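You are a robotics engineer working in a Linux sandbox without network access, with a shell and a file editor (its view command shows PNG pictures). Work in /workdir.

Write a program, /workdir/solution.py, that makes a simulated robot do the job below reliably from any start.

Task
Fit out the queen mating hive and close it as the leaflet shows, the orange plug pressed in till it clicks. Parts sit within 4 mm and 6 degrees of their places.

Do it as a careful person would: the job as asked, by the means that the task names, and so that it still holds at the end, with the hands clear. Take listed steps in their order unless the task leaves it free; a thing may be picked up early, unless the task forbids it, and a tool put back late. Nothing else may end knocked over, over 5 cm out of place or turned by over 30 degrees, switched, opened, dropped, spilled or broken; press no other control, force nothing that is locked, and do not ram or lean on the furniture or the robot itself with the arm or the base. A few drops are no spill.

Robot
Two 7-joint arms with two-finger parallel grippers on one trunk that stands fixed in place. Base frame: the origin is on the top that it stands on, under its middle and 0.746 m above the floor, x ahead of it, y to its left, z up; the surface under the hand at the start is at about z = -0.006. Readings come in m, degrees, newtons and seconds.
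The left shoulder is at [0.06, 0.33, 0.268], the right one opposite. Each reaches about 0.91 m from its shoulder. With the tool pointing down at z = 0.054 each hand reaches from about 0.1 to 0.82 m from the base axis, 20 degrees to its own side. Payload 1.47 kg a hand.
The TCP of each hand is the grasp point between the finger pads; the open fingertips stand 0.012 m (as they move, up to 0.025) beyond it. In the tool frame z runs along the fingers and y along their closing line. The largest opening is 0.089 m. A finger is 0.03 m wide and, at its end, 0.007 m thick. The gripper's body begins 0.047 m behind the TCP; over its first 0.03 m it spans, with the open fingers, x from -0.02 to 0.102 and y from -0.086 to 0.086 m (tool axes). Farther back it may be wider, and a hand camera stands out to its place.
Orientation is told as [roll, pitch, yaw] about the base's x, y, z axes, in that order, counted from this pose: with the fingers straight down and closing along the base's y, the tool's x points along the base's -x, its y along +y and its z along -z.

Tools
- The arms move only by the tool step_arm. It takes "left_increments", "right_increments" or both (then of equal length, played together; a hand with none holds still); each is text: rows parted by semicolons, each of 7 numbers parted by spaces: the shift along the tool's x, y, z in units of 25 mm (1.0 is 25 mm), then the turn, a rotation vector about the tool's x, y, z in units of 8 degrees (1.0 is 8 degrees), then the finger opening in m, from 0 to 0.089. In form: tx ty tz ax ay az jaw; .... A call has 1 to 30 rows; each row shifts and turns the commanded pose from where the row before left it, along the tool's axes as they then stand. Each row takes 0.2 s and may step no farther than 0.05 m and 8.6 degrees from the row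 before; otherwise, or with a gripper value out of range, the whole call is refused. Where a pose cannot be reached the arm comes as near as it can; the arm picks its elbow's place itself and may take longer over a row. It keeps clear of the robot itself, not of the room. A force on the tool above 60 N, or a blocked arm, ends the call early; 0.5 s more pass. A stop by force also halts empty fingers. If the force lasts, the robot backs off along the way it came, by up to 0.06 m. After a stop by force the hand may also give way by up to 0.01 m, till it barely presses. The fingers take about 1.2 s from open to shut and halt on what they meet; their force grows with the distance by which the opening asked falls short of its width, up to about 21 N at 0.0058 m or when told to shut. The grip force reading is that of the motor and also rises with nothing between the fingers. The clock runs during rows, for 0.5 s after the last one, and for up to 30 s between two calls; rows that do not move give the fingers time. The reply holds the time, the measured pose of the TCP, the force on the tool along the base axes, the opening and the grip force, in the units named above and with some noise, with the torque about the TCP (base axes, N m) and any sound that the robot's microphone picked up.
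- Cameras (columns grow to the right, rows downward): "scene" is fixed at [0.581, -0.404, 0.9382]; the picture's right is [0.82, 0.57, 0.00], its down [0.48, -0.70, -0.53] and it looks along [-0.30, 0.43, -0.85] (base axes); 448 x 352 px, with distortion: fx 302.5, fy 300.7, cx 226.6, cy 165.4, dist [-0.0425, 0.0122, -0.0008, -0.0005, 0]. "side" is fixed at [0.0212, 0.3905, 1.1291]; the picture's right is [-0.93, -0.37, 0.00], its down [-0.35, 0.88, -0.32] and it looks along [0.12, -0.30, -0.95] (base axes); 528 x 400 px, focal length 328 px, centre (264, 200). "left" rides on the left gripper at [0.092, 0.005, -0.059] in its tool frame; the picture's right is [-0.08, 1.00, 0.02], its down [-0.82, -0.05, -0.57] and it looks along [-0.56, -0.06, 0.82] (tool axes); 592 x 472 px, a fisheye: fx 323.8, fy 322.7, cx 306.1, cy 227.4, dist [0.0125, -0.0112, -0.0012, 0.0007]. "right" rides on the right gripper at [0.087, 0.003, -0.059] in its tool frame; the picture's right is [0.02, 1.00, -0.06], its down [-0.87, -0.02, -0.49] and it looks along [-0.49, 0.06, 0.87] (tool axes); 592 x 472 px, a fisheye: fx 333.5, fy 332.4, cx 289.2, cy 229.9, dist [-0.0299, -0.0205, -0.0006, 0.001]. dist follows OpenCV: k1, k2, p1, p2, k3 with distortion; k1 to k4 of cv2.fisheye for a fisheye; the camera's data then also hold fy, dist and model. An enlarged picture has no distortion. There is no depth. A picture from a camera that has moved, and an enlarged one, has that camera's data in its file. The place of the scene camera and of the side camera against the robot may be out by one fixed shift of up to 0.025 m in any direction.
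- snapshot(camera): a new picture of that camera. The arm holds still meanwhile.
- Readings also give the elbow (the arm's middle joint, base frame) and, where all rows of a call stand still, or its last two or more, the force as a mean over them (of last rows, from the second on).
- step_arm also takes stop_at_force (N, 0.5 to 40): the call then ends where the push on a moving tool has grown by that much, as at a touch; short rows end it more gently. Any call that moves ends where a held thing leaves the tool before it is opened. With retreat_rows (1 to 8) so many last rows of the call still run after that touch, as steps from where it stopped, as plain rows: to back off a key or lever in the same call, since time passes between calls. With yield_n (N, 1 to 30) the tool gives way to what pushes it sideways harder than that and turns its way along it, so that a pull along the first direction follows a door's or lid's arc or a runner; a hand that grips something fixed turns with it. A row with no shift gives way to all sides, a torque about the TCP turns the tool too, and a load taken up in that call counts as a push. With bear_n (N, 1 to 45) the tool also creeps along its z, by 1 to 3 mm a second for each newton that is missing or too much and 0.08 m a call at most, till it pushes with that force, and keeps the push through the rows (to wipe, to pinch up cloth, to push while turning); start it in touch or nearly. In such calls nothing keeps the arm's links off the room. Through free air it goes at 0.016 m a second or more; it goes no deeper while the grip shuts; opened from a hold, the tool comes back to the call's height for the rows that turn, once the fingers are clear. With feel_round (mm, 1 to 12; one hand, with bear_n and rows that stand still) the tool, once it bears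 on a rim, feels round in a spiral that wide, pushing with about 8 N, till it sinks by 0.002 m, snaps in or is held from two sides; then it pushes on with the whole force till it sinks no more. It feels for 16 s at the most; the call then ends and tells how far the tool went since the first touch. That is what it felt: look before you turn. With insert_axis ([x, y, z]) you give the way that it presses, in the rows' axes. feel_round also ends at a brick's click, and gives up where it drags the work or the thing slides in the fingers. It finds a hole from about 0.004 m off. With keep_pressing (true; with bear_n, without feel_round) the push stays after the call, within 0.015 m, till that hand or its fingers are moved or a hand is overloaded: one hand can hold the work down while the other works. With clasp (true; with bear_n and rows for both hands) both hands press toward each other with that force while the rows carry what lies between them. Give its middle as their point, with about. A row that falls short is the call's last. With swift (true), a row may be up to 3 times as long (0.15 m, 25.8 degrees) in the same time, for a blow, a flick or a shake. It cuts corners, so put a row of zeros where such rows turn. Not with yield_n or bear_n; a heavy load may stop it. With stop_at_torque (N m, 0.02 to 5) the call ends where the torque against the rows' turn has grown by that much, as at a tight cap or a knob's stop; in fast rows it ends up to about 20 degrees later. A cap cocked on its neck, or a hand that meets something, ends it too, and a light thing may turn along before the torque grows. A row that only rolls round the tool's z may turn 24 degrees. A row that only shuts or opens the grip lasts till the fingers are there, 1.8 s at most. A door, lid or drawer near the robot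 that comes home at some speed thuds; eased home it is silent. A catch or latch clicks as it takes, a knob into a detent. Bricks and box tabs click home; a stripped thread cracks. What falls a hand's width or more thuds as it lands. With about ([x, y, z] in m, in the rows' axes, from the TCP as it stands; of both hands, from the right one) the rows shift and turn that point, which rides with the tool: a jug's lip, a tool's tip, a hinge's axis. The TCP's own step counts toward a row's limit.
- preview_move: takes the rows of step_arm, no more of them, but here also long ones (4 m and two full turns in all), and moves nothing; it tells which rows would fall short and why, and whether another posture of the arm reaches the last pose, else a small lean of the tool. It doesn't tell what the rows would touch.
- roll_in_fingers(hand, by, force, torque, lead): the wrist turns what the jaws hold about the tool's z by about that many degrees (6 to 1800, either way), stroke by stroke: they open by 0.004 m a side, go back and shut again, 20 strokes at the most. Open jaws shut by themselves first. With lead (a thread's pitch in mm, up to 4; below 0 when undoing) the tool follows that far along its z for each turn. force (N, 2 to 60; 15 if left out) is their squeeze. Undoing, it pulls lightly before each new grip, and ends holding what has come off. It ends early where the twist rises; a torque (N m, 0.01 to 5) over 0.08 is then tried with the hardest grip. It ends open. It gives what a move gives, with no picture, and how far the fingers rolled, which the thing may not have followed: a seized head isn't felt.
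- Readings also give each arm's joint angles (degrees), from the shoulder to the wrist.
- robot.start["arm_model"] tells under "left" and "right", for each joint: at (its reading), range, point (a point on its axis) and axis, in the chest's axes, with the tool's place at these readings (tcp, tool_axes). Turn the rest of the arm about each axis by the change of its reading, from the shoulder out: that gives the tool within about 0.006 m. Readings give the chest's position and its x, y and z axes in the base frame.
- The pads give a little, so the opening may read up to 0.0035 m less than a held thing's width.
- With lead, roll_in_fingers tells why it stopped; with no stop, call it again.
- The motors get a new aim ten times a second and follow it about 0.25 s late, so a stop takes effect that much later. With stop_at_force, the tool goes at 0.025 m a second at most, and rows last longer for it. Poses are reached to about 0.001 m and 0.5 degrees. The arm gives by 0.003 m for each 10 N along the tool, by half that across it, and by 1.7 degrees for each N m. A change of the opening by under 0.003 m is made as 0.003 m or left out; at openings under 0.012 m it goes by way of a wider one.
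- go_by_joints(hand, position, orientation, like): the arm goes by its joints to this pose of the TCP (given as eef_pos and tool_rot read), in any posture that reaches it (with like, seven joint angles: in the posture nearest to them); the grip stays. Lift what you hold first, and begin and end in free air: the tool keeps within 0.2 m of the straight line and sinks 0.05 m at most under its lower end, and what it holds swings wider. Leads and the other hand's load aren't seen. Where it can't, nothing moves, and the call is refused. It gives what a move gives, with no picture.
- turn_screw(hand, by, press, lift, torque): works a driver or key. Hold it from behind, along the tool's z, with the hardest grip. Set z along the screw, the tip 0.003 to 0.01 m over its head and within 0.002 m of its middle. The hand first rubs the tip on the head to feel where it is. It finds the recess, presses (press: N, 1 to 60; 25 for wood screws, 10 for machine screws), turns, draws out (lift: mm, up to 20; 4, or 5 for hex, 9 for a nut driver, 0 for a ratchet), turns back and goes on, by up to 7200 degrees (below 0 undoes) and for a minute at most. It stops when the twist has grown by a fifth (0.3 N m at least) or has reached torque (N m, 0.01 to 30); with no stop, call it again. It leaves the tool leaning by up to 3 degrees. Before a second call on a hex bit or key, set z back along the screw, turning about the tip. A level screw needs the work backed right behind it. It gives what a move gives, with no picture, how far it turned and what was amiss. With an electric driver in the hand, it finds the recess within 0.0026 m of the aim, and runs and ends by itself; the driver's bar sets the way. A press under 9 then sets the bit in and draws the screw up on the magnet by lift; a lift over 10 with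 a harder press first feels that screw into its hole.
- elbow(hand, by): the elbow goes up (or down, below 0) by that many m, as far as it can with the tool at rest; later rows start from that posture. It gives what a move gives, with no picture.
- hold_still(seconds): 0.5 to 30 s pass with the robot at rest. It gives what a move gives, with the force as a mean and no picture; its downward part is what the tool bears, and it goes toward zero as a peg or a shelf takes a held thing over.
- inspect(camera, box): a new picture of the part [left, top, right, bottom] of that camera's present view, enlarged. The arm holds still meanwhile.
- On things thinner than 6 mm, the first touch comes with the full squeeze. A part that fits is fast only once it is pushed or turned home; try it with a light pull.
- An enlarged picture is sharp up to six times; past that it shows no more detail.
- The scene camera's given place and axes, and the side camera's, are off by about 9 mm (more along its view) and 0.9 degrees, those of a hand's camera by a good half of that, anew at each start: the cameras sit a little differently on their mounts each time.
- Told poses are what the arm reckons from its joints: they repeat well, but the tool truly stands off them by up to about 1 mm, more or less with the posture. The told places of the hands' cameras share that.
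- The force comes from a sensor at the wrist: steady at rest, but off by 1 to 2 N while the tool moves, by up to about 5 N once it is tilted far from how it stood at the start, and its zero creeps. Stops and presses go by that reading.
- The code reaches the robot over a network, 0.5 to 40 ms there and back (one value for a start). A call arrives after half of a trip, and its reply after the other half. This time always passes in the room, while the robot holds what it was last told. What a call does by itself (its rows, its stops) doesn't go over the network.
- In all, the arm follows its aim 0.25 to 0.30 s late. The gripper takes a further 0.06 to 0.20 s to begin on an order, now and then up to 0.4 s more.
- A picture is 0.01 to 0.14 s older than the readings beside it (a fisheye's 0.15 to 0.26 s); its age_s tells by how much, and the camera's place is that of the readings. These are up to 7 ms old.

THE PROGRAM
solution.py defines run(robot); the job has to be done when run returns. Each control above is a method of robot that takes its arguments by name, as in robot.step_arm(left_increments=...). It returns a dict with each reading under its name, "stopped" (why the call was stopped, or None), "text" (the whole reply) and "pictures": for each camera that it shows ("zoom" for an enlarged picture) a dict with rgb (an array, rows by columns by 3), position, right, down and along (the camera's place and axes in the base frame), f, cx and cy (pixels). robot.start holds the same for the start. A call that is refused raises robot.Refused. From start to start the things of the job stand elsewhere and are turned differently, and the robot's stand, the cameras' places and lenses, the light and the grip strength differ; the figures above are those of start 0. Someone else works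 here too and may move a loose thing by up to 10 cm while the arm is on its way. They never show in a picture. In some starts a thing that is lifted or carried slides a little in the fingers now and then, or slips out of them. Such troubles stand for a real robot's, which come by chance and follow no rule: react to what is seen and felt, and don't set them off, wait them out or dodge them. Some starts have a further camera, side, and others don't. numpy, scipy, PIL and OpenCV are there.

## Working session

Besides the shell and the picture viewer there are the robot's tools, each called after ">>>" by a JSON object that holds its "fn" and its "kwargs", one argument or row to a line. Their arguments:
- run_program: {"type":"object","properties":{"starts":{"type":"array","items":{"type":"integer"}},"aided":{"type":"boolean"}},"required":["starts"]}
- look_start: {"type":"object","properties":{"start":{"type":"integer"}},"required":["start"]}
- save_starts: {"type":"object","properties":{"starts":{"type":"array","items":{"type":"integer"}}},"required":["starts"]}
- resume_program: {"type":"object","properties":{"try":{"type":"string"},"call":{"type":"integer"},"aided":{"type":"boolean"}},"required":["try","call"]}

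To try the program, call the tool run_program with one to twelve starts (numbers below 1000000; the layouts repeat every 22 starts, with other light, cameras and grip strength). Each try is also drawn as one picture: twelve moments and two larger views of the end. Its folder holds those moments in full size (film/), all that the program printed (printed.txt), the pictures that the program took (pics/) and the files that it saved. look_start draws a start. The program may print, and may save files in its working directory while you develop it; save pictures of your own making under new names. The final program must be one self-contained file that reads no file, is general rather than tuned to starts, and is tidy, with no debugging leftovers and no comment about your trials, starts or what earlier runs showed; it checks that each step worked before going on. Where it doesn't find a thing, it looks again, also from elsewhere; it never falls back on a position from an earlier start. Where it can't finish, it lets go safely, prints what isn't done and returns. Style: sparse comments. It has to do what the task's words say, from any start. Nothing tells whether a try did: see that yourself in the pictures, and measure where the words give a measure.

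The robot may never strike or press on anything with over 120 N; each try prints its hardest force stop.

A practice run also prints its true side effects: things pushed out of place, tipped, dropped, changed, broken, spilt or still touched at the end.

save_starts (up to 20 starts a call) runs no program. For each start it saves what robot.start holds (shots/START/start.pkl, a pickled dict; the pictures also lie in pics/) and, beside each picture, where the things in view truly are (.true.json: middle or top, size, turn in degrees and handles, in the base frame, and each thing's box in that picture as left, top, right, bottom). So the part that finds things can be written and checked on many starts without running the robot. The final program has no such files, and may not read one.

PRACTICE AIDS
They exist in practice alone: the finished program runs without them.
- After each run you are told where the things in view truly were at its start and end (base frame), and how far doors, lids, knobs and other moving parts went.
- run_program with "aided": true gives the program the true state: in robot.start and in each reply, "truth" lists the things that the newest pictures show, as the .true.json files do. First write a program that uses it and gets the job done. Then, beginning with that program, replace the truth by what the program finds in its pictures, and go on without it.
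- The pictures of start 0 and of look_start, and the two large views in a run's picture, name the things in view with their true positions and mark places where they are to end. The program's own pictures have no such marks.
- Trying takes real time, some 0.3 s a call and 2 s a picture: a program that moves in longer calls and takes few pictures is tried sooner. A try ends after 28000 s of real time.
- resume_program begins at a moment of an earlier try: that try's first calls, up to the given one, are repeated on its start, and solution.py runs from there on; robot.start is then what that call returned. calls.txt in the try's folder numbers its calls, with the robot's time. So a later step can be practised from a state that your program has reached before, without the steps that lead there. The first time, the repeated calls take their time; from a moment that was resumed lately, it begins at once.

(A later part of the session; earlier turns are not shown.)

```bash
cd /workdir && ls && wc -l src/*.py dev/*.py && cat src/a_geom.py src/b_shapes.py src/c1_view.py
```

```text
build.sh
dev
pics
runs
shots
solution.py
src
start0
view
   70 src/a_geom.py
   87 src/b_shapes.py
   28 src/c1_view.py
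  233 src/d_arm.py
   24 dev/cal0.py
  121 dev/explib.py
   10 dev/m_box.py
   23 dev/m_parts.py
   11 dev/m_stand.py
  138 dev/meas.py
   11 dev/mont.py
    6 dev/o1.py
   52 dev/o_hold.py
   20 dev/plotlay.py
   18 dev/t_common.py
  121 dev/t_pull.py
    8 dev/truth.py
  981 total
"""Fits out the queen mating hive and closes it, in the order of the leaflet."""
import itertools

import cv2
import numpy as np
from scipy import fft, ndimage
from scipy.spatial.transform import Rotation

MM = 0.001
UP = np.array([0.0, 0.0, 1.0])
FINGERS_DOWN = np.diag([-1.0, 1.0, -1.0, 1.0])


class Failed(Exception):
    """A step did not work."""


# ---------------------------------------------------------------- poses

def shift(x=0.0, y=0.0, z=0.0):
    pose = np.eye(4)
    pose[:3, 3] = x, y, z
    return pose


def turn(x=0.0, y=0.0, z=0.0):
    pose = np.eye(4)
    pose[:3, :3] = cv2.Rodrigues(np.radians([x, y, z]))[0]
    return pose


def inv(pose):
    back = np.eye(4)
    back[:3, :3] = pose[:3, :3].T
    back[:3, 3] = -pose[:3, 3] @ pose[:3, :3]
    return back


def carry(pose, points):
    return np.asarray(points) @ pose[:3, :3].T + pose[:3, 3]


def about(point, rotation):
    return shift(*point) @ rotation @ shift(*-np.asarray(point))


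def rotvec(pose):
    return Rotation.from_matrix(pose[:3, :3]).as_rotvec(degrees=True)


def between(start, end, part):
    pose = start @ turn(*part * rotvec(inv(start) @ end))
    pose[:3, 3] += part * (end[:3, 3] - start[:3, 3])
    return pose


def heading(vector):
    return np.degrees(np.arctan2(vector[1], vector[0]))


def lean(pose):
    return np.degrees(np.arccos(np.clip(pose[2, 2], -1, 1)))


def norm(vectors):
    return np.sqrt((np.asarray(vectors) ** 2).sum(-1))


def unit(vectors):
    return vectors / (norm(vectors)[..., None] + 1e-12)
# ---------------------------------------------------------------- shapes, in mm at nominal size

WOOD, BLUE, WHITE, GREY, BROWN, ORANGE, DARK = range(1, 8)


def mirror_x(block):
    return [block, (-block[1], -block[0], *block[2:])]


def mirror_y(block):
    return [block, (*block[:2], -block[3], -block[2], *block[4:])]


def slab(x, y, low, high, paint):
    return [(-x, x, -y, y, low, high, paint)]


def walls(inner, outer, low, high, paint):
    return (mirror_x((inner[0], outer[0], -outer[1], outer[1], low, high, paint))
            + mirror_y((-inner[0], inner[0], inner[1], outer[1], low, high, paint)))


class Shape:
    """Blocks (x0, x1, y0, y1, z0, z1, paint) and upright rounds (x, y, radius, z0, z1, paint)."""

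    def __init__(self, blocks=(), rounds=()):
        self.blocks = np.array(blocks, float).reshape(-1, 7)
        self.rounds = np.array(rounds, float).reshape(-1, 6)
        hulls = [(x - r, x + r, y - r, y + r, low, high) for x, y, r, low, high, _ in rounds]
        hulls = np.vstack([self.blocks[:, :6], np.reshape(hulls, (-1, 6))])
        self.low, self.high = hulls[:, 0::2], hulls[:, 1::2]
        self.height = self.high[:, 2].max()


FRAME_X = (16.0, -18.2, -52.4, -86.6)
SPACERS = ((-103.2, -97.9), (-75.4, -63.6), (-41.2, -29.4), (-7.0, 4.8), (27.1, 35.2), (47.1, 103.2))
BOX = Shape(walls((112.3, 67), (119.2, 73.9), 12, 124, BLUE) + slab(119.2, 73.9, 0, 12, WOOD)
            + mirror_x((103.2, 112.3, -67, 67, 12, 118, WOOD))
            + mirror_y((-103.2, 103.2, 57.8, 67, 12, 108, WOOD))
            + [block for ends in SPACERS for block in mirror_y((*ends, 57.8, 67, 108, 118, WOOD))]
            + mirror_x((119.2, 130.5, -60, 60, 86, 95, BLUE)) + [(-60.4, -0.3, -104, -73.9, 0, 9, WOOD)])
FEEDER = Shape(slab(25.3, 55.2, 0, 3, WHITE) + walls((22.4, 52.3), (25.3, 55.2), 3, 103, WHITE)
               + slab(22.4, 4, 3, 103, WHITE))
FLOAT = Shape(slab(20, 20, 0, 8, WOOD), [(0, 0, 6, 8, 96, WOOD)])
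EXCLUDER = Shape(slab(5, 65.5, 95, 101, WOOD) + slab(5, 56, 87, 95, WOOD) + slab(2, 56, 0, 87, GREY))
FRAME = Shape(slab(10, 65.5, 89, 95, WOOD) + slab(10, 55.7, 81, 89, WOOD) + slab(7, 52, 0, 4, WOOD)
              + mirror_y((-8.9, 8.9, 47, 52, 4, 81, WOOD)) + slab(4, 47, 4, 81, BROWN))
LID = Shape(slab(34, 65.5, 0, 8, WOOD), [(0, 0, 9.8, 8, 30, BROWN)])
CROWN = Shape(slab(75.5, 65.5, 0, 8, WOOD),
              [(-42, 0, 9.8, 8, 30, BROWN), (42, 0, 9.8, 8, 30, BROWN), (0, 0, 6, 7, 8.01, DARK)])
PLUG = Shape(rounds=[(0, 0, 3.3, 0, 6, WOOD), (0, 0, 4.8, 6, 20, WOOD), (0, 0, 5.7, 20, 28, ORANGE),
                     (0, 0, 11, 28, 45, ORANGE)])
ROOF = Shape(walls((122, 77), (129.5, 84.5), 0, 58, GREY) + slab(130.5, 85.5, 58, 60, GREY)
             + slab(48.5, 10, 60, 82, BROWN))
BLOCK = Shape(slab(20, 20, 0, 36, WOOD), [(0, 0, 6.6, 35, 36.01, DARK)])


def stand_shape(length, width, height):
    x, y = length / 2, width / 2
    return Shape(mirror_x((x - 11.5, x, -y, y, 0, height, WOOD))
                 + mirror_y((11.5 - x, x - 11.5, 0.727 * y, 0.9 * y, height - 16, height, WOOD)))


class Thing:
    def __init__(self, name, shape, pose, scale=1.0):
        self.name, self.shape, self.pose, self.scale = name, shape, pose, scale

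    def put(self, pose):
        return Thing(self.name, self.shape, pose, self.scale)

    def at(self, x=0.0, y=0.0, z=0.0):
        return self.pose @ shift(*np.array([x, y, z]) * self.scale * MM)

    def world(self, points):
        return carry(self.pose, np.asarray(points) * self.scale * MM)

    def local(self, points):
        return carry(inv(self.pose), points) / (self.scale * MM)

    def distance(self, points):
        points = self.local(points)[..., None, :]
        gaps = np.maximum(self.shape.low - points, points - self.shape.high)
        return (norm(np.maximum(gaps, 0)) + np.minimum(gaps.max(-1), 0)).min(-1) * self.scale * MM

    def outline(self):
        ranges = zip(self.shape.low.min(0), self.shape.high.max(0))
        return self.world(list(itertools.product(*[np.linspace(a, b, 3) for a, b in ranges])))
# ---------------------------------------------------------------- pictures

def camera_pose(picture):
    pose = shift(*picture["position"])
    axes = np.column_stack([picture["right"], picture["down"], picture["along"]])
    pose[:3, :3] = Rotation.from_matrix(axes).as_matrix()
    return pose


class Camera:
    """A hand's camera: where it is told to sit on the tool, and how far off that it truly sits."""

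    def __init__(self, picture, tool):
        self.lens = {key: value for key, value in picture.items() if key != "rgb"}
        self.size = np.array(picture["rgb"].shape[1::-1])
        self.mount = inv(tool) @ camera_pose(picture)
        self.pose = np.eye(4)


def project(lens, points):
    if lens.get("model") == "fisheye":
        radius = norm(points[..., :2]) + 1e-12
        angle = np.minimum(np.arctan2(radius, points[..., 2]), 1.4)
        gain = angle * np.polyval([*lens["dist"][::-1], 1], angle ** 2) / radius
    else:
        gain = 1 / np.maximum(points[..., 2], 0.005)
    focal = np.array([lens["f"], lens.get("fy", lens["f"])])
    return points[..., :2] * gain[..., None] * focal + [lens["cx"] - 0.5, lens["cy"] - 0.5]
```

```bash
cd /workdir && cat src/d_arm.py
```

```text
# ---------------------------------------------------------------- arms

UPPER_ARM = np.array([0.0525, 0.0, 0.293])
FOREARM = np.array([-0.0775, 0.0, 0.3425])
HAND = np.array([-0.076, 0.0, 0.2469])
FLANGE = np.diag([-1.0, -1.0, 1.0])
WIDEST = 0.089


def hinge(axis, angle):
    i, j = (axis + 1) % 3, (axis + 2) % 3
    matrix = np.zeros(np.shape(angle) + (3, 3))
    matrix[..., axis, axis] = 1
    matrix[..., i, i] = matrix[..., j, j] = np.cos(angle)
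    matrix[..., j, i] = np.sin(angle)
    matrix[..., i, j] = -np.sin(angle)
    return matrix


def fingertip(gap):
    """How far the fingertips stand beyond the TCP."""
    return np.sqrt(0.055 ** 2 - (gap / 2 - 0.009) ** 2) - 0.030


def gripper_balls(gap):
    tip, half = fingertip(gap) / MM, gap / 2 / MM
    side = [(x, half + 3.5, tip - z, 3.5) for x in (-11.5, 0, 11.5) for z in (3.5, 15, 30)]
    side += [(0, half + 7, tip - 17, 7), (0, half + 8, tip - 42, 10), (0, 36 + 0.7 * half, -44, 15),
             (0, 24, -70, 27), (0, 18, -110, 34)]
    middle = [(-34, 0, -98, 24), (89, 3, -68, 24), (55, 0, -100, 12), (0, 0, -150, 42), (0, 0, -195, 45),
              (0, 0, -245, 48)]
    return np.array(side + [(x, -y, z, r) for x, y, z, r in side] + middle) * MM


def rod(start, end, radius, count):
    return np.column_stack([np.linspace(start, end, count), np.full(count, radius)])


def ball_gap(some, others):
    return (norm(some[:, None, :3] - others[:, :3]) - some[:, None, 3] - others[:, 3]).min()


class Arm:
    def __init__(self, robot, side, readings):
        self.robot, self.side, self.readings = robot, side, readings
        model = robot.start["arm_model"][side]
        self.shoulder = np.add(model["point"][1], robot.start["chest position"])
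        self.limits = np.array(model["range"])
        self.signs = np.array([-1, 1, -1, 1, -1, 1, -1]) if side == "left" else np.ones(7)
        self.jaw = min(self.gap, WIDEST)
        self.camera = Camera(robot.start["pictures"][side], self.pose)
        self.other = None
        self.load = None

    @property
    def pose(self):
        pose = shift(*self.readings[self.side + "_eef_pos"])
        pose[:3, :3] = Rotation.from_euler("xyz", self.readings[self.side + "_tool_rot"], degrees=True).as_matrix()
        return pose @ FINGERS_DOWN

    @property
    def joints(self):
        return np.array(self.readings[self.side + "_joint angles"])

    @property
    def force(self):
        return np.array(self.readings[self.side + "_contact_force"])

    @property
    def gap(self):
        return self.readings[self.side + "_finger_gap"]

    def links(self, joints):
        q = np.radians(joints * self.signs)
        upper = hinge(2, q[0]) @ hinge(1, q[1]) @ hinge(2, q[2])
        fore = upper @ hinge(1, q[3])
        hand = fore @ hinge(2, q[4]) @ hinge(1, q[5])
        elbow = self.shoulder + upper @ UPPER_ARM
        wrist = elbow + fore @ FOREARM
        pose = shift(*wrist + hand @ HAND)
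        pose[:3, :3] = hand @ hinge(2, q[6]) @ FLANGE
        return elbow, wrist - 0.23 * fore[:, 2], wrist, pose

    def postures(self, pose):
        """All joint angles that reach the pose, by a sweep of the last joint; the easiest come first."""
        q7 = np.radians(np.arange(-170, 170.1, 0.5))
        hand = pose[:3, :3] @ FLANGE @ hinge(2, -q7)
        wrist = pose[:3, 3] - self.shoulder - hand @ HAND
        bend = (norm(wrist) ** 2 - UPPER_ARM @ UPPER_ARM - FOREARM @ FOREARM) / (2 * norm(UPPER_ARM) * norm(FOREARM))
        q7, hand, wrist, bend = (a[np.abs(bend) < 0.97] for a in (q7, hand, wrist, bend))
        q4 = np.arccos(bend) + np.arctan2(*UPPER_ARM[::2]) - np.arctan2(*FOREARM[::2])
        v, w = hinge(1, -q4) @ UPPER_ARM + FOREARM, np.einsum("nji,nj->ni", hand, wrist)
        found = []
        for wrist_way, shoulder_way in itertools.product((1, -1), repeat=2):
            with np.errstate(invalid="ignore"):
                q6 = wrist_way * np.arccos(v[:, 2] / norm(w[:, ::2])) - np.arctan2(w[:, 0], w[:, 2])
                q5 = np.arctan2(0, v[:, 0]) - np.arctan2(w[:, 1], np.cos(q6) * w[:, 0] + np.sin(q6) * w[:, 2])
                upper = shoulder_way * hand @ hinge(1, -q6) @ hinge(2, -q5) @ hinge(1, -q4)
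                q2 = shoulder_way * np.arccos(shoulder_way * upper[:, 2, 2])
            q1, q3 = np.arctan2(upper[:, 1, 2], upper[:, 0, 2]), np.arctan2(upper[:, 2, 1], -upper[:, 2, 0])
            found.append(np.column_stack([q1, q2, q3, q4, q5, q6, q7]))
        found = (np.degrees(np.vstack(found)) * self.signs + 180) % 360 - 180
        room = np.minimum(found - self.limits[:, 0], self.limits[:, 1] - found).min(1)
        found = found[room > 4]
        return found[np.argsort(self.strain(found))]

    def strain(self, joints):
        room = np.minimum(joints - self.limits[:, 0], self.limits[:, 1] - joints)
        return (joints / 60) ** 2 @ [0.02, 0, 1, 0, 0.3, 0, 0] + np.exp(-room / 8).sum(-1)

    def balls(self, joints, gap):
        """The hand and the rest of the arm, each as balls (x, y, z, radius)."""
        elbow, crook, wrist, pose = self.links(joints)
        hand = gripper_balls(gap)
        hand[:, :3] = carry(pose, hand[:, :3])
        return hand, np.vstack([rod(self.shoulder, elbow, 0.07, 5), rod(crook, wrist, 0.055, 5)])

    def own_room(self, joints, gap, load=None):
        """The least gap to the robot's own parts."""
        hand, arm = self.balls(joints, gap)
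        if load is not None:
            points = carry(self.links(joints)[3], load.outline())
            hand = np.vstack([hand, np.column_stack([points, np.zeros(len(points))])])
        foot = rod(self.shoulder * [1, 1, 0], self.shoulder, 0.065, 8)
        rest = np.vstack([foot * [1, -1, 1, 1], rod((-0.02, 0, 0), (-0.08, 0, 0.6), 0.035, 12),
                          *self.other.balls(self.other.joints, self.other.gap)])
        return min(ball_gap(np.vstack([hand, arm[-1:]]), np.vstack([foot, arm[:3]])),
                   ball_gap(np.vstack([hand, arm]), rest))

    def room(self, joints, gap, things, load=None):
        """The least gap to the things."""
        balls = np.vstack(self.balls(joints, gap))
        if load is not None:
            points = carry(self.links(joints)[3], load.outline())
            balls = np.vstack([balls, np.column_stack([points, np.zeros(len(points))])])
        return min((thing.distance(balls[:, :3]) - balls[:, 3]).min() for thing in things)

    def posture(self, pose, gap=0.03):
        options = self.postures(pose)
        for joints in options[[i for i in (0, 8, 20, 40, 80, 160) if i < len(options)]]:
            if self.own_room(joints, gap) > 0.004:
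                return joints
        return None

    def call(self, control, **arguments):
        try:
            reply = getattr(self.robot, control)(**arguments)
        except self.robot.Refused as refusal:
            raise Failed(f"{control} was refused: {refusal}") from None
        self.readings.update(reply)
        return reply

    def rows(self, target, step):
        start = self.pose
        way, rotation = target[:3, 3] - start[:3, 3], rotvec(inv(start) @ target)
        count = int(max(1, np.ceil(norm(way) / step), np.ceil(norm(rotation) / 8)))
        return [" ".join(f"{value:.5f}" for value in (*way @ between(start, target, i / count)[:3, :3] / count / 0.025,
                                                      *rotation / count / 8, self.jaw)) for i in range(count)]

    def line(self, target, step=0.04, **guard):
        """Moves in a straight line; tells why it stopped early, if it did."""
        rows = self.rows(target, step)
        for i in range(0, len(rows), 30):
            reply = self.call("step_arm", **{self.side + "_increments": "; ".join(rows[i:i + 30])}, **guard)
            if reply["stopped"]:
                return reply["stopped"]
        return None

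    def rise(self, height, step=0.04, **guard):
        return self.line(shift(z=height) @ self.pose, step, **guard)

    def settle(self, target):
        for _ in range(4):
            miss = inv(self.pose) @ target
            if norm(miss[:3, 3]) < 0.35 * MM and norm(rotvec(miss)) < 0.3:
                break
            self.line(target)

    def set_jaw(self, opening):
        self.jaw = float(np.clip(opening, 0, WIDEST))
        self.line(self.pose)

    def wait(self, seconds):
        self.call("hold_still", seconds=seconds)

    def drawn_in(self, joints):
        """A high, folded posture that faces the same way as the given one."""
        pose = self.links(joints)[3]
        facing = heading(pose[:3, 3] - self.shoulder)
        return np.array([np.clip(facing, -165, 165) * self.signs[0], -22, 0, 105, 0, 97, joints[6]])

    def travel(self, goal, things):
        """Goes through free air to the goal's joint angles, by the most direct route that is clear."""
        start = self.joints
        first, last = self.drawn_in(start), self.drawn_in(goal)

        def clearance(joints):
            return min(self.room(joints, self.gap, things, self.load), self.own_room(joints, self.gap, self.load) + 0.02)

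        needed = min(0.025, clearance(start) - 0.002, clearance(goal) - 0.002)
        for route in ([start, goal], [start, first, goal], [start, last, goal], [start, first, last, goal]):
            legs = list(zip(route, route[1:]))
            if all(clearance(joints) > needed for a, b in legs
                   for joints in np.linspace(a, b, 3 + int(np.abs(b - a).max() / 6))):
                break
        else:
            raise Failed(f"the {self.side} arm has no clear way")
        for a, b in legs:
            count = 1 + int((np.abs(b - a) / [80, 60, 60, 90, 90, 90, 400]).max())
            for joints in np.linspace(a, b, count + 1)[1:]:
                pose = self.links(joints)[3]
                angles = Rotation.from_matrix((pose @ FINGERS_DOWN)[:3, :3]).as_euler("xyz", degrees=True)
                reply = self.call("go_by_joints", hand=self.side, position=pose[:3, 3].tolist(),
                                  orientation=angles.tolist(), like=joints.tolist())
                if reply["stopped"]:
                    raise Failed(reply["stopped"])

    def park(self, things):
        goal = np.array([-55, -15, 0, 100, 0, 95, np.clip(self.joints[6], -150, 150)])
        if np.abs(goal - self.joints).max() > 10:
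            self.travel(goal, things)

    def vantage(self, target, distance, yaw, tilt, things):
        """Joint angles that show the target to the camera, from as near to the asked side as the arm reaches."""
        facing = heading(target - self.shoulder)
        aim = carry(self.camera.mount, unit(np.array([0, -0.2, 1])) * distance)
        for slant, swing in itertools.product((0, 15, -15, 30, 45), (0, -25, 25, -50, 50)):
            pose = (shift(*target) @ turn(z=facing) @ turn(y=-slant) @ turn(z=yaw + swing) @ turn(y=tilt)
                    @ FINGERS_DOWN @ shift(*-aim))
            joints = self.posture(pose, self.gap)
            if joints is not None and self.strain(joints) < 2 and self.room(joints, self.gap, things) > 0.03:
                return joints
        return None
```

```bash
cd /workdir && cat dev/t_common.py dev/t_pull.py dev/truth.py dev/mont.py build.sh; for s in 27 25; do echo == $s; tail -n 8 runs/015_start$s/out.txt | cut -c1-220; done
```

```text
import pickle, time
np.set_printoptions(suppress=True, linewidth=200, precision=2)
_out = [None]
def log(*a):
    if _out[0] is None: _out[0] = open('out.txt', 'w')
    print(*a, file=_out[0], flush=True)
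SHAPES = {'blue hive box': BOX, 'comb frame': FRAME, 'cork float': FLOAT, 'crown board': CROWN, 'hive roof': ROOF, 'narrow feeder lid': LID,
          'orange queen cell plug': PLUG, 'plug block': BLOCK, 'white syrup feeder': FEEDER, 'wire queen excluder': EXCLUDER}
def true_thing(t):
    size = np.array(t['size']) / MM
    pose = shift(*t['centre'][:2], t['foot_top_z'][0]) @ turn(z=t['yaw'])
    if t['name'] == 'frame stand': return Thing(t['name'], stand_shape(*size), pose)
    if t['name'] not in SHAPES:
        y = np.linspace(-size[1] / 2, size[1] / 2, 7)
        return Thing(t['name'], Shape([(-size[0] / 2, size[0] / 2, y[i], y[i + 1], 0, size[2] * (i + 1) / 6, WHITE) for i in range(6)]), pose)
    shape = SHAPES[t['name']]; nominal = shape.high.max(0) - shape.low.min(0); s = size.max() / nominal.max()
    if shape is BOX: pose = pose @ shift(y=0.015 * s)
    return Thing(t['name'], shape, pose, s)
def run(robot):
    rd = dict(robot.start); L, R = Arm(robot, 'left', rd), Arm(robot, 'right', rd); L.other, R.other = R, L
    seen = {}
    def note(T):
        for t in T: seen[(t['name'], tuple(np.round(t['centre'], 2)))] = t
    note(robot.start['truth']); data = []
    def shot(a, tag, target=None, radius=0):
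        a.wait(0.5)
        if target is None: r = robot.snapshot(camera=a.side)
        else:
            p = carry(inv(a.pose @ a.camera.mount), target); c = project(a.camera.lens, p); w = np.arctan(radius / norm(p)) * a.camera.lens['f']
            r = robot.inspect(camera=a.side, box=[int(v) for v in (*np.maximum(c - w, 0), *np.minimum(c + w, a.camera.size - 1))])
        note(r['truth']); data.append((tag, a.side, list(r['pictures'].values())[0], {k: v for k, v in rd.items() if k not in ('pictures', 'truth', 'text')}))
    rough = [Thing('table', Shape(slab(2000, 2000, -100, 140, WOOD) + [(600, 2000, -2000, 2000, 0, 290, WOOD)]), np.eye(4))]
    for a in sorted((L, R), key=lambda a: -a.pose[1, 3] * np.sign(a.shoulder[1])): a.park(rough)
    box = true_thing([t for t in robot.start['truth'] if 'box' in t['name']][0])
    for a in (L, R):
        sg = -np.sign(a.shoulder[1])
        for az, rad in ((-60, .26), (-18, .46), (22, .5), (58, .3)):
            tgt = a.shoulder * [1, 1, 0] + turn(z=az * sg)[:3, 0] * rad
            q = a.vantage(tgt, 0.55, 180, 20, rough)
            if q is None: log('no survey', az); continue
            a.travel(q, rough); shot(a, 'survey')
        things = [true_thing(t) for t in seen.values()]
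        for yaw, tilt, dist in ((20, 30, .3), (100, 0, .36), (180, 45, .28), (180, -10, .26), (270, 18, .24)):
            tgt = box.world([0, 0, 110]); q = a.vantage(tgt, dist, yaw, tilt, things)
            if q is None: log('no view', a.side, yaw, tilt); continue
            try: a.travel(q, things)
            except Failed as f: log(f); continue
            log(a.side, yaw, tilt, np.round(q), np.abs(q - a.joints).max()); shot(a, 'box', tgt, 0.17)
        a.park(things)
    pickle.dump((data, list(seen.values()), {k: v for k, v in robot.start.items()}), open('log.pkl', 'wb')); log('survey done', rd['clock'])
    things = [true_thing(t) for t in seen.values()]
    get = lambda n: [t for t in things if n in t.name]
    stand = get('stand')[0]; table = Thing('table', Shape(slab(2000, 2000, -100, 0, WOOD)), shift(z=stand.pose[2, 3])); things.append(table)
    yaw0 = heading(stand.pose[:3, 0])
    def report(part, say=True):
        r = robot.snapshot(camera='right'); T = r['truth']; st = [t for t in T if 'stand' in t['name']][0]
        e = min([t for t in T if t['name'] == part.name], key=lambda t: norm(t['centre'][:2] - part.pose[:2, 3]))
        if say: log('  t %.0f stand' % rd['clock'], st['centre'], st['yaw'], st['tilt'], 'part', e['centre'], 'rel', (e['yaw'] - st['yaw'] + 90) % 180 - 90, e['tilt'],
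            'depth %.1f' % ((e['foot_top_z'][1] - R.pose[2, 3] + fingertip(R.gap)) * 1000), 'gap %.1f' % (R.gap * 1000), 'F', R.force, 'H', L.force)
        return e, st
    def search(part, w):
        half = stand.shape.high.max(0); X, Y, Hh = half
        spots = [(sx * (X - 6), y) for sx in (1, -1) for y in np.linspace(-60, 60, 7)] + [(x, sy * 0.81 * Y) for sy in (1, -1) for x in np.linspace(22 - X, X - 22, 11)]
        edges = lambda p: np.concatenate([half[:2] - p[:2], half[:2] + p[:2]])
        leans = [turn(z=az) @ turn(y=t) @ turn(z=r) @ FINGERS_DOWN for t in (0, 25, 45, 60) for az in range(0, 360, 30) for r in ((0, 180) if t else (0,))]
        hb = gripper_balls(0); grips = []
        for a in (90, -90):
            for y in (0, 32, -32):
                g = part.at(0, y, part.shape.height) @ turn(z=a) @ FINGERS_DOWN @ shift(z=0.022 - fingertip(w)); q = R.posture(g)
                if q is None or R.strain(q) > 0.8: continue
                P = stand.local(g[:3, 3])
                for s in spots: grips.append((min(((35 * edges(np.array(s)) + 5 * edges(np.zeros(2))) / edges(P)).min(), 22), a, y, s, g, q))
        grips.sort(key=lambda c: -c[0] - 0.01 * norm(np.array(c[3]) - stand.local(c[4][:3, 3])[:2]))
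        rest = [t for t in things if t is not stand and t is not part and t.distance(stand.pose[:3, 3]) < 0.45]; keep = dict(rd)
        for P, a, y, s, g, q in grips:
            rd['right_joint angles'] = q; rd['right_finger_gap'] = w
            pb = R.balls(q, w + .01)[0]; pb = np.vstack([pb + [0, 0, z, 0] for z in (0, .03, .06, .09)]); best = None
            p = stand.world([*s, Hh])
            for Rm in leans:
                b = hb.copy(); b[:, :3] = carry(Rm, hb[:, :3]); tips = b[b[:, 3] < 0.004]; low = tips[tips[:, 2] < tips[:, 2].min() + 1e-4].mean(0)
                T = shift(*p - low[:3] + UP * low[3]) @ Rm; b[:, :3] += T[:3, 3]
                if norm(b[-1, :3] - L.shoulder) > 0.72: continue
                c = ball_gap(b, pb)
                if c < 0.015: continue
                c2 = min((t.distance(b[:, :3]) - b[:, 3]).min() for t in rest + [part])
                if c2 < 0.005: continue
                ql = L.posture(T, 0)
                if ql is None: continue
                c = min(c, L.own_room(ql, 0)); c2 = min(c2, L.room(ql, 0, rest))
                if c < 0.015 or c2 < 0.005: continue
                sc = L.strain(ql) + lean(T @ FINGERS_DOWN) / 40 - 50 * min(c, 0.03) - 50 * min(c2, .02)
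                if best is None or sc < best[0]: best = (sc, T, g, P, (a, y, s, lean(T @ FINGERS_DOWN), c, c2))
            if best: break
        rd.update(keep); return best
    def pull(part, two):
        w = part.shape.high[0, 0] * 2 * part.scale * MM
        best = search(part, w); _, T, g, P, info = best; log(part.name, P, info)
        if not two: g = part.at(0, 0, part.shape.height) @ turn(z=info[0]) @ FINGERS_DOWN @ shift(z=0.022 - fingertip(w))
        R.set_jaw(w + 0.012); R.travel(R.posture(shift(z=0.1) @ g), things); R.line(shift(z=0.03) @ g); R.settle(shift(z=0.03) @ g); log(R.line(g, stop_at_force=6))
        zero = R.force[2]; R.set_jaw(0); R.wait(0.5); grip = rd['right_grip_force']; gap0 = R.gap
        if two:
            back = shift(z=0.02) @ T @ shift(z=-0.07)
            L.set_jaw(0); L.travel(L.posture(back, 0), things); L.line(shift(z=0.008) @ T); L.settle(shift(z=0.008) @ T); hz = L.force[2]
            log(L.line(shift(z=-0.01) @ T, stop_at_force=4), (L.pose - T)[:3, 3] * 1000)
        t0 = last = rd['clock']; H = 35 * min(1, 0.75 * grip / (0.9 * P)); P = min(0.75 * grip, 0.9 * P); free = 0; lift = 0; n = 0; zl = R.pose[2, 3]; log('grip', grip, 'P', P, 'H', H)
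        while rd['clock'] - t0 < 1100:
            if two and L.force[2] - hz < min(H - 4, 12 + 1.5 * (zero - R.force[2])):
                L.rise(-0.002); L.wait(0.5)
                if L.pose[2, 3] < T[2, 3] - 0.01: log('holder slid off'); break
                continue
            F = zero - R.force[2]
            if F < P - 1 and lift < 0.002:
                why = R.rise(min(0.002, (P + 1 - F) / 2300)); R.wait(0.5)
                if why: log('why', why, R.gap); break
            else: R.wait(4)
            if rd['clock'] - t0 < 25: log('     ', R.force, R.pose[2, 3] * 1000, L.force)
            if rd['clock'] - last > (30 if two else 8) or R.pose[2, 3] > zl + 0.003:
                last = rd['clock']; zl = R.pose[2, 3]; n += 1; e, st = report(part); lift = st['centre'][2] - stand.world([0, 0, stand.shape.height / 2])[2]
                if e['foot_top_z'][0] > st['foot_top_z'][1] + 0.003: free = 1; break
                off = (st['yaw'] - yaw0 + 90) % 180 - 90
                if abs(off) >= 2 and not two: R.line(about(e['centre'], turn(z=-off)) @ R.pose); log('turned back', off); last -= 6
                depth = e['foot_top_z'][1] - R.pose[2, 3] + fingertip(R.gap)
                if depth < 0.013 and zero - R.force[2] > 3:
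                    R.rise(-(zero - R.force[2]) / 2300); R.set_jaw(w + 0.008); R.rise(depth - 0.022); zero = R.force[2]; R.set_jaw(0); log('regrip zero', zero); zl = R.pose[2, 3]
        report(part); log('took', rd['clock'] - t0)
        if not free: R.rise(-(zero - R.force[2]) / 2500); R.set_jaw(w + 0.012)
        if two: L.rise(0.025); L.line(back); L.park(things)
        R.rise(0.06); report(part); things.remove(part)
        return free
    e = get('excl')[0]; inter = 112 * e.scale - 0.727 * 2 * stand.shape.high[0, 1]; log('inter', inter)
    try:
        if inter > 8:
            if pull(e, False):
                g = min((box.at(60, 0, 260) @ turn(z=a) @ FINGERS_DOWN for a in (90, -90)), key=lambda g: 9 if R.posture(g) is None else R.strain(R.posture(g)))
                R.travel(R.posture(g), things); R.rise(-0.11, stop_at_force=5); R.set_jaw(0.02); R.rise(0.1)
                pull(min(get('comb'), key=lambda t: norm(t.pose[:3, 3] - e.pose[:3, 3])), True)
        elif inter > 0: pull(e, True)
    except Exception as f:
        import traceback; log(traceback.format_exc())
import json,glob,pickle,os
def things(s):
    out={}
    for f in sorted(glob.glob(f'/workdir/shots/{s}/pics/*.true.json')):
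        for t in json.load(open(f))['things']:
            out[(t['name'],tuple(t['centre']))]=t
    return [out[k] for k in sorted(out)]
def start(s): return pickle.load(open(f'/workdir/shots/{s}/start.pkl','rb'))
import cv2,numpy as np
def mont(ims,cols,size,path,labels=None):
    t=[]
    for i,im in enumerate(ims):
        k=size/max(im.shape[:2]); im=cv2.resize(np.ascontiguousarray(im[:,:,::-1]),None,fx=k,fy=k,interpolation=cv2.INTER_AREA if k<1 else cv2.INTER_CUBIC)
        if labels: cv2.putText(im,str(labels[i]),(5,18),0,0.55,(0,255,255),2)
        t.append(im)
    H=max(i.shape[0] for i in t);W=max(i.shape[1] for i in t)
    t=[np.pad(i,((0,H-i.shape[0]),(0,W-i.shape[1]),(0,0))) for i in t]
    while len(t)%cols: t.append(t[0]*0)
    cv2.imwrite(path,np.vstack([np.hstack(t[i:i+cols]) for i in range(0,len(t),cols)]))
#!/bin/bash
# usage: build.sh [dev tails...]
cd /workdir
python3 - "$@" <<'PY'
import sys,glob
parts=[open(f).read().strip('\n') for f in sorted(glob.glob('src/*.py'))]+[open('dev/'+f+'.py').read() for f in sys.argv[1:]]
open('solution.py','w').write('\n\n\n'.join(parts)+'\n')
PY
python3 -c "import solution"
== 27
  File "solution.py", line 379, in drawn_in
    pose = self.links(joints)[3]
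           ~~~~~~~~~~^^^^^^^^
  File "solution.py", line 265, in links
    q = np.radians(joints * self.signs)
                   ~~~~~~~^~~~~~~~~~~~
TypeError: unsupported operand type(s) for *: 'NoneType' and 'int'

== 25
  File "solution.py", line 379, in drawn_in
    pose = self.links(joints)[3]
           ~~~~~~~~~~^^^^^^^^
  File "solution.py", line 265, in links
    q = np.radians(joints * self.signs)
                   ~~~~~~~^~~~~~~~~~~~
TypeError: unsupported operand type(s) for *: 'NoneType' and 'int'
```

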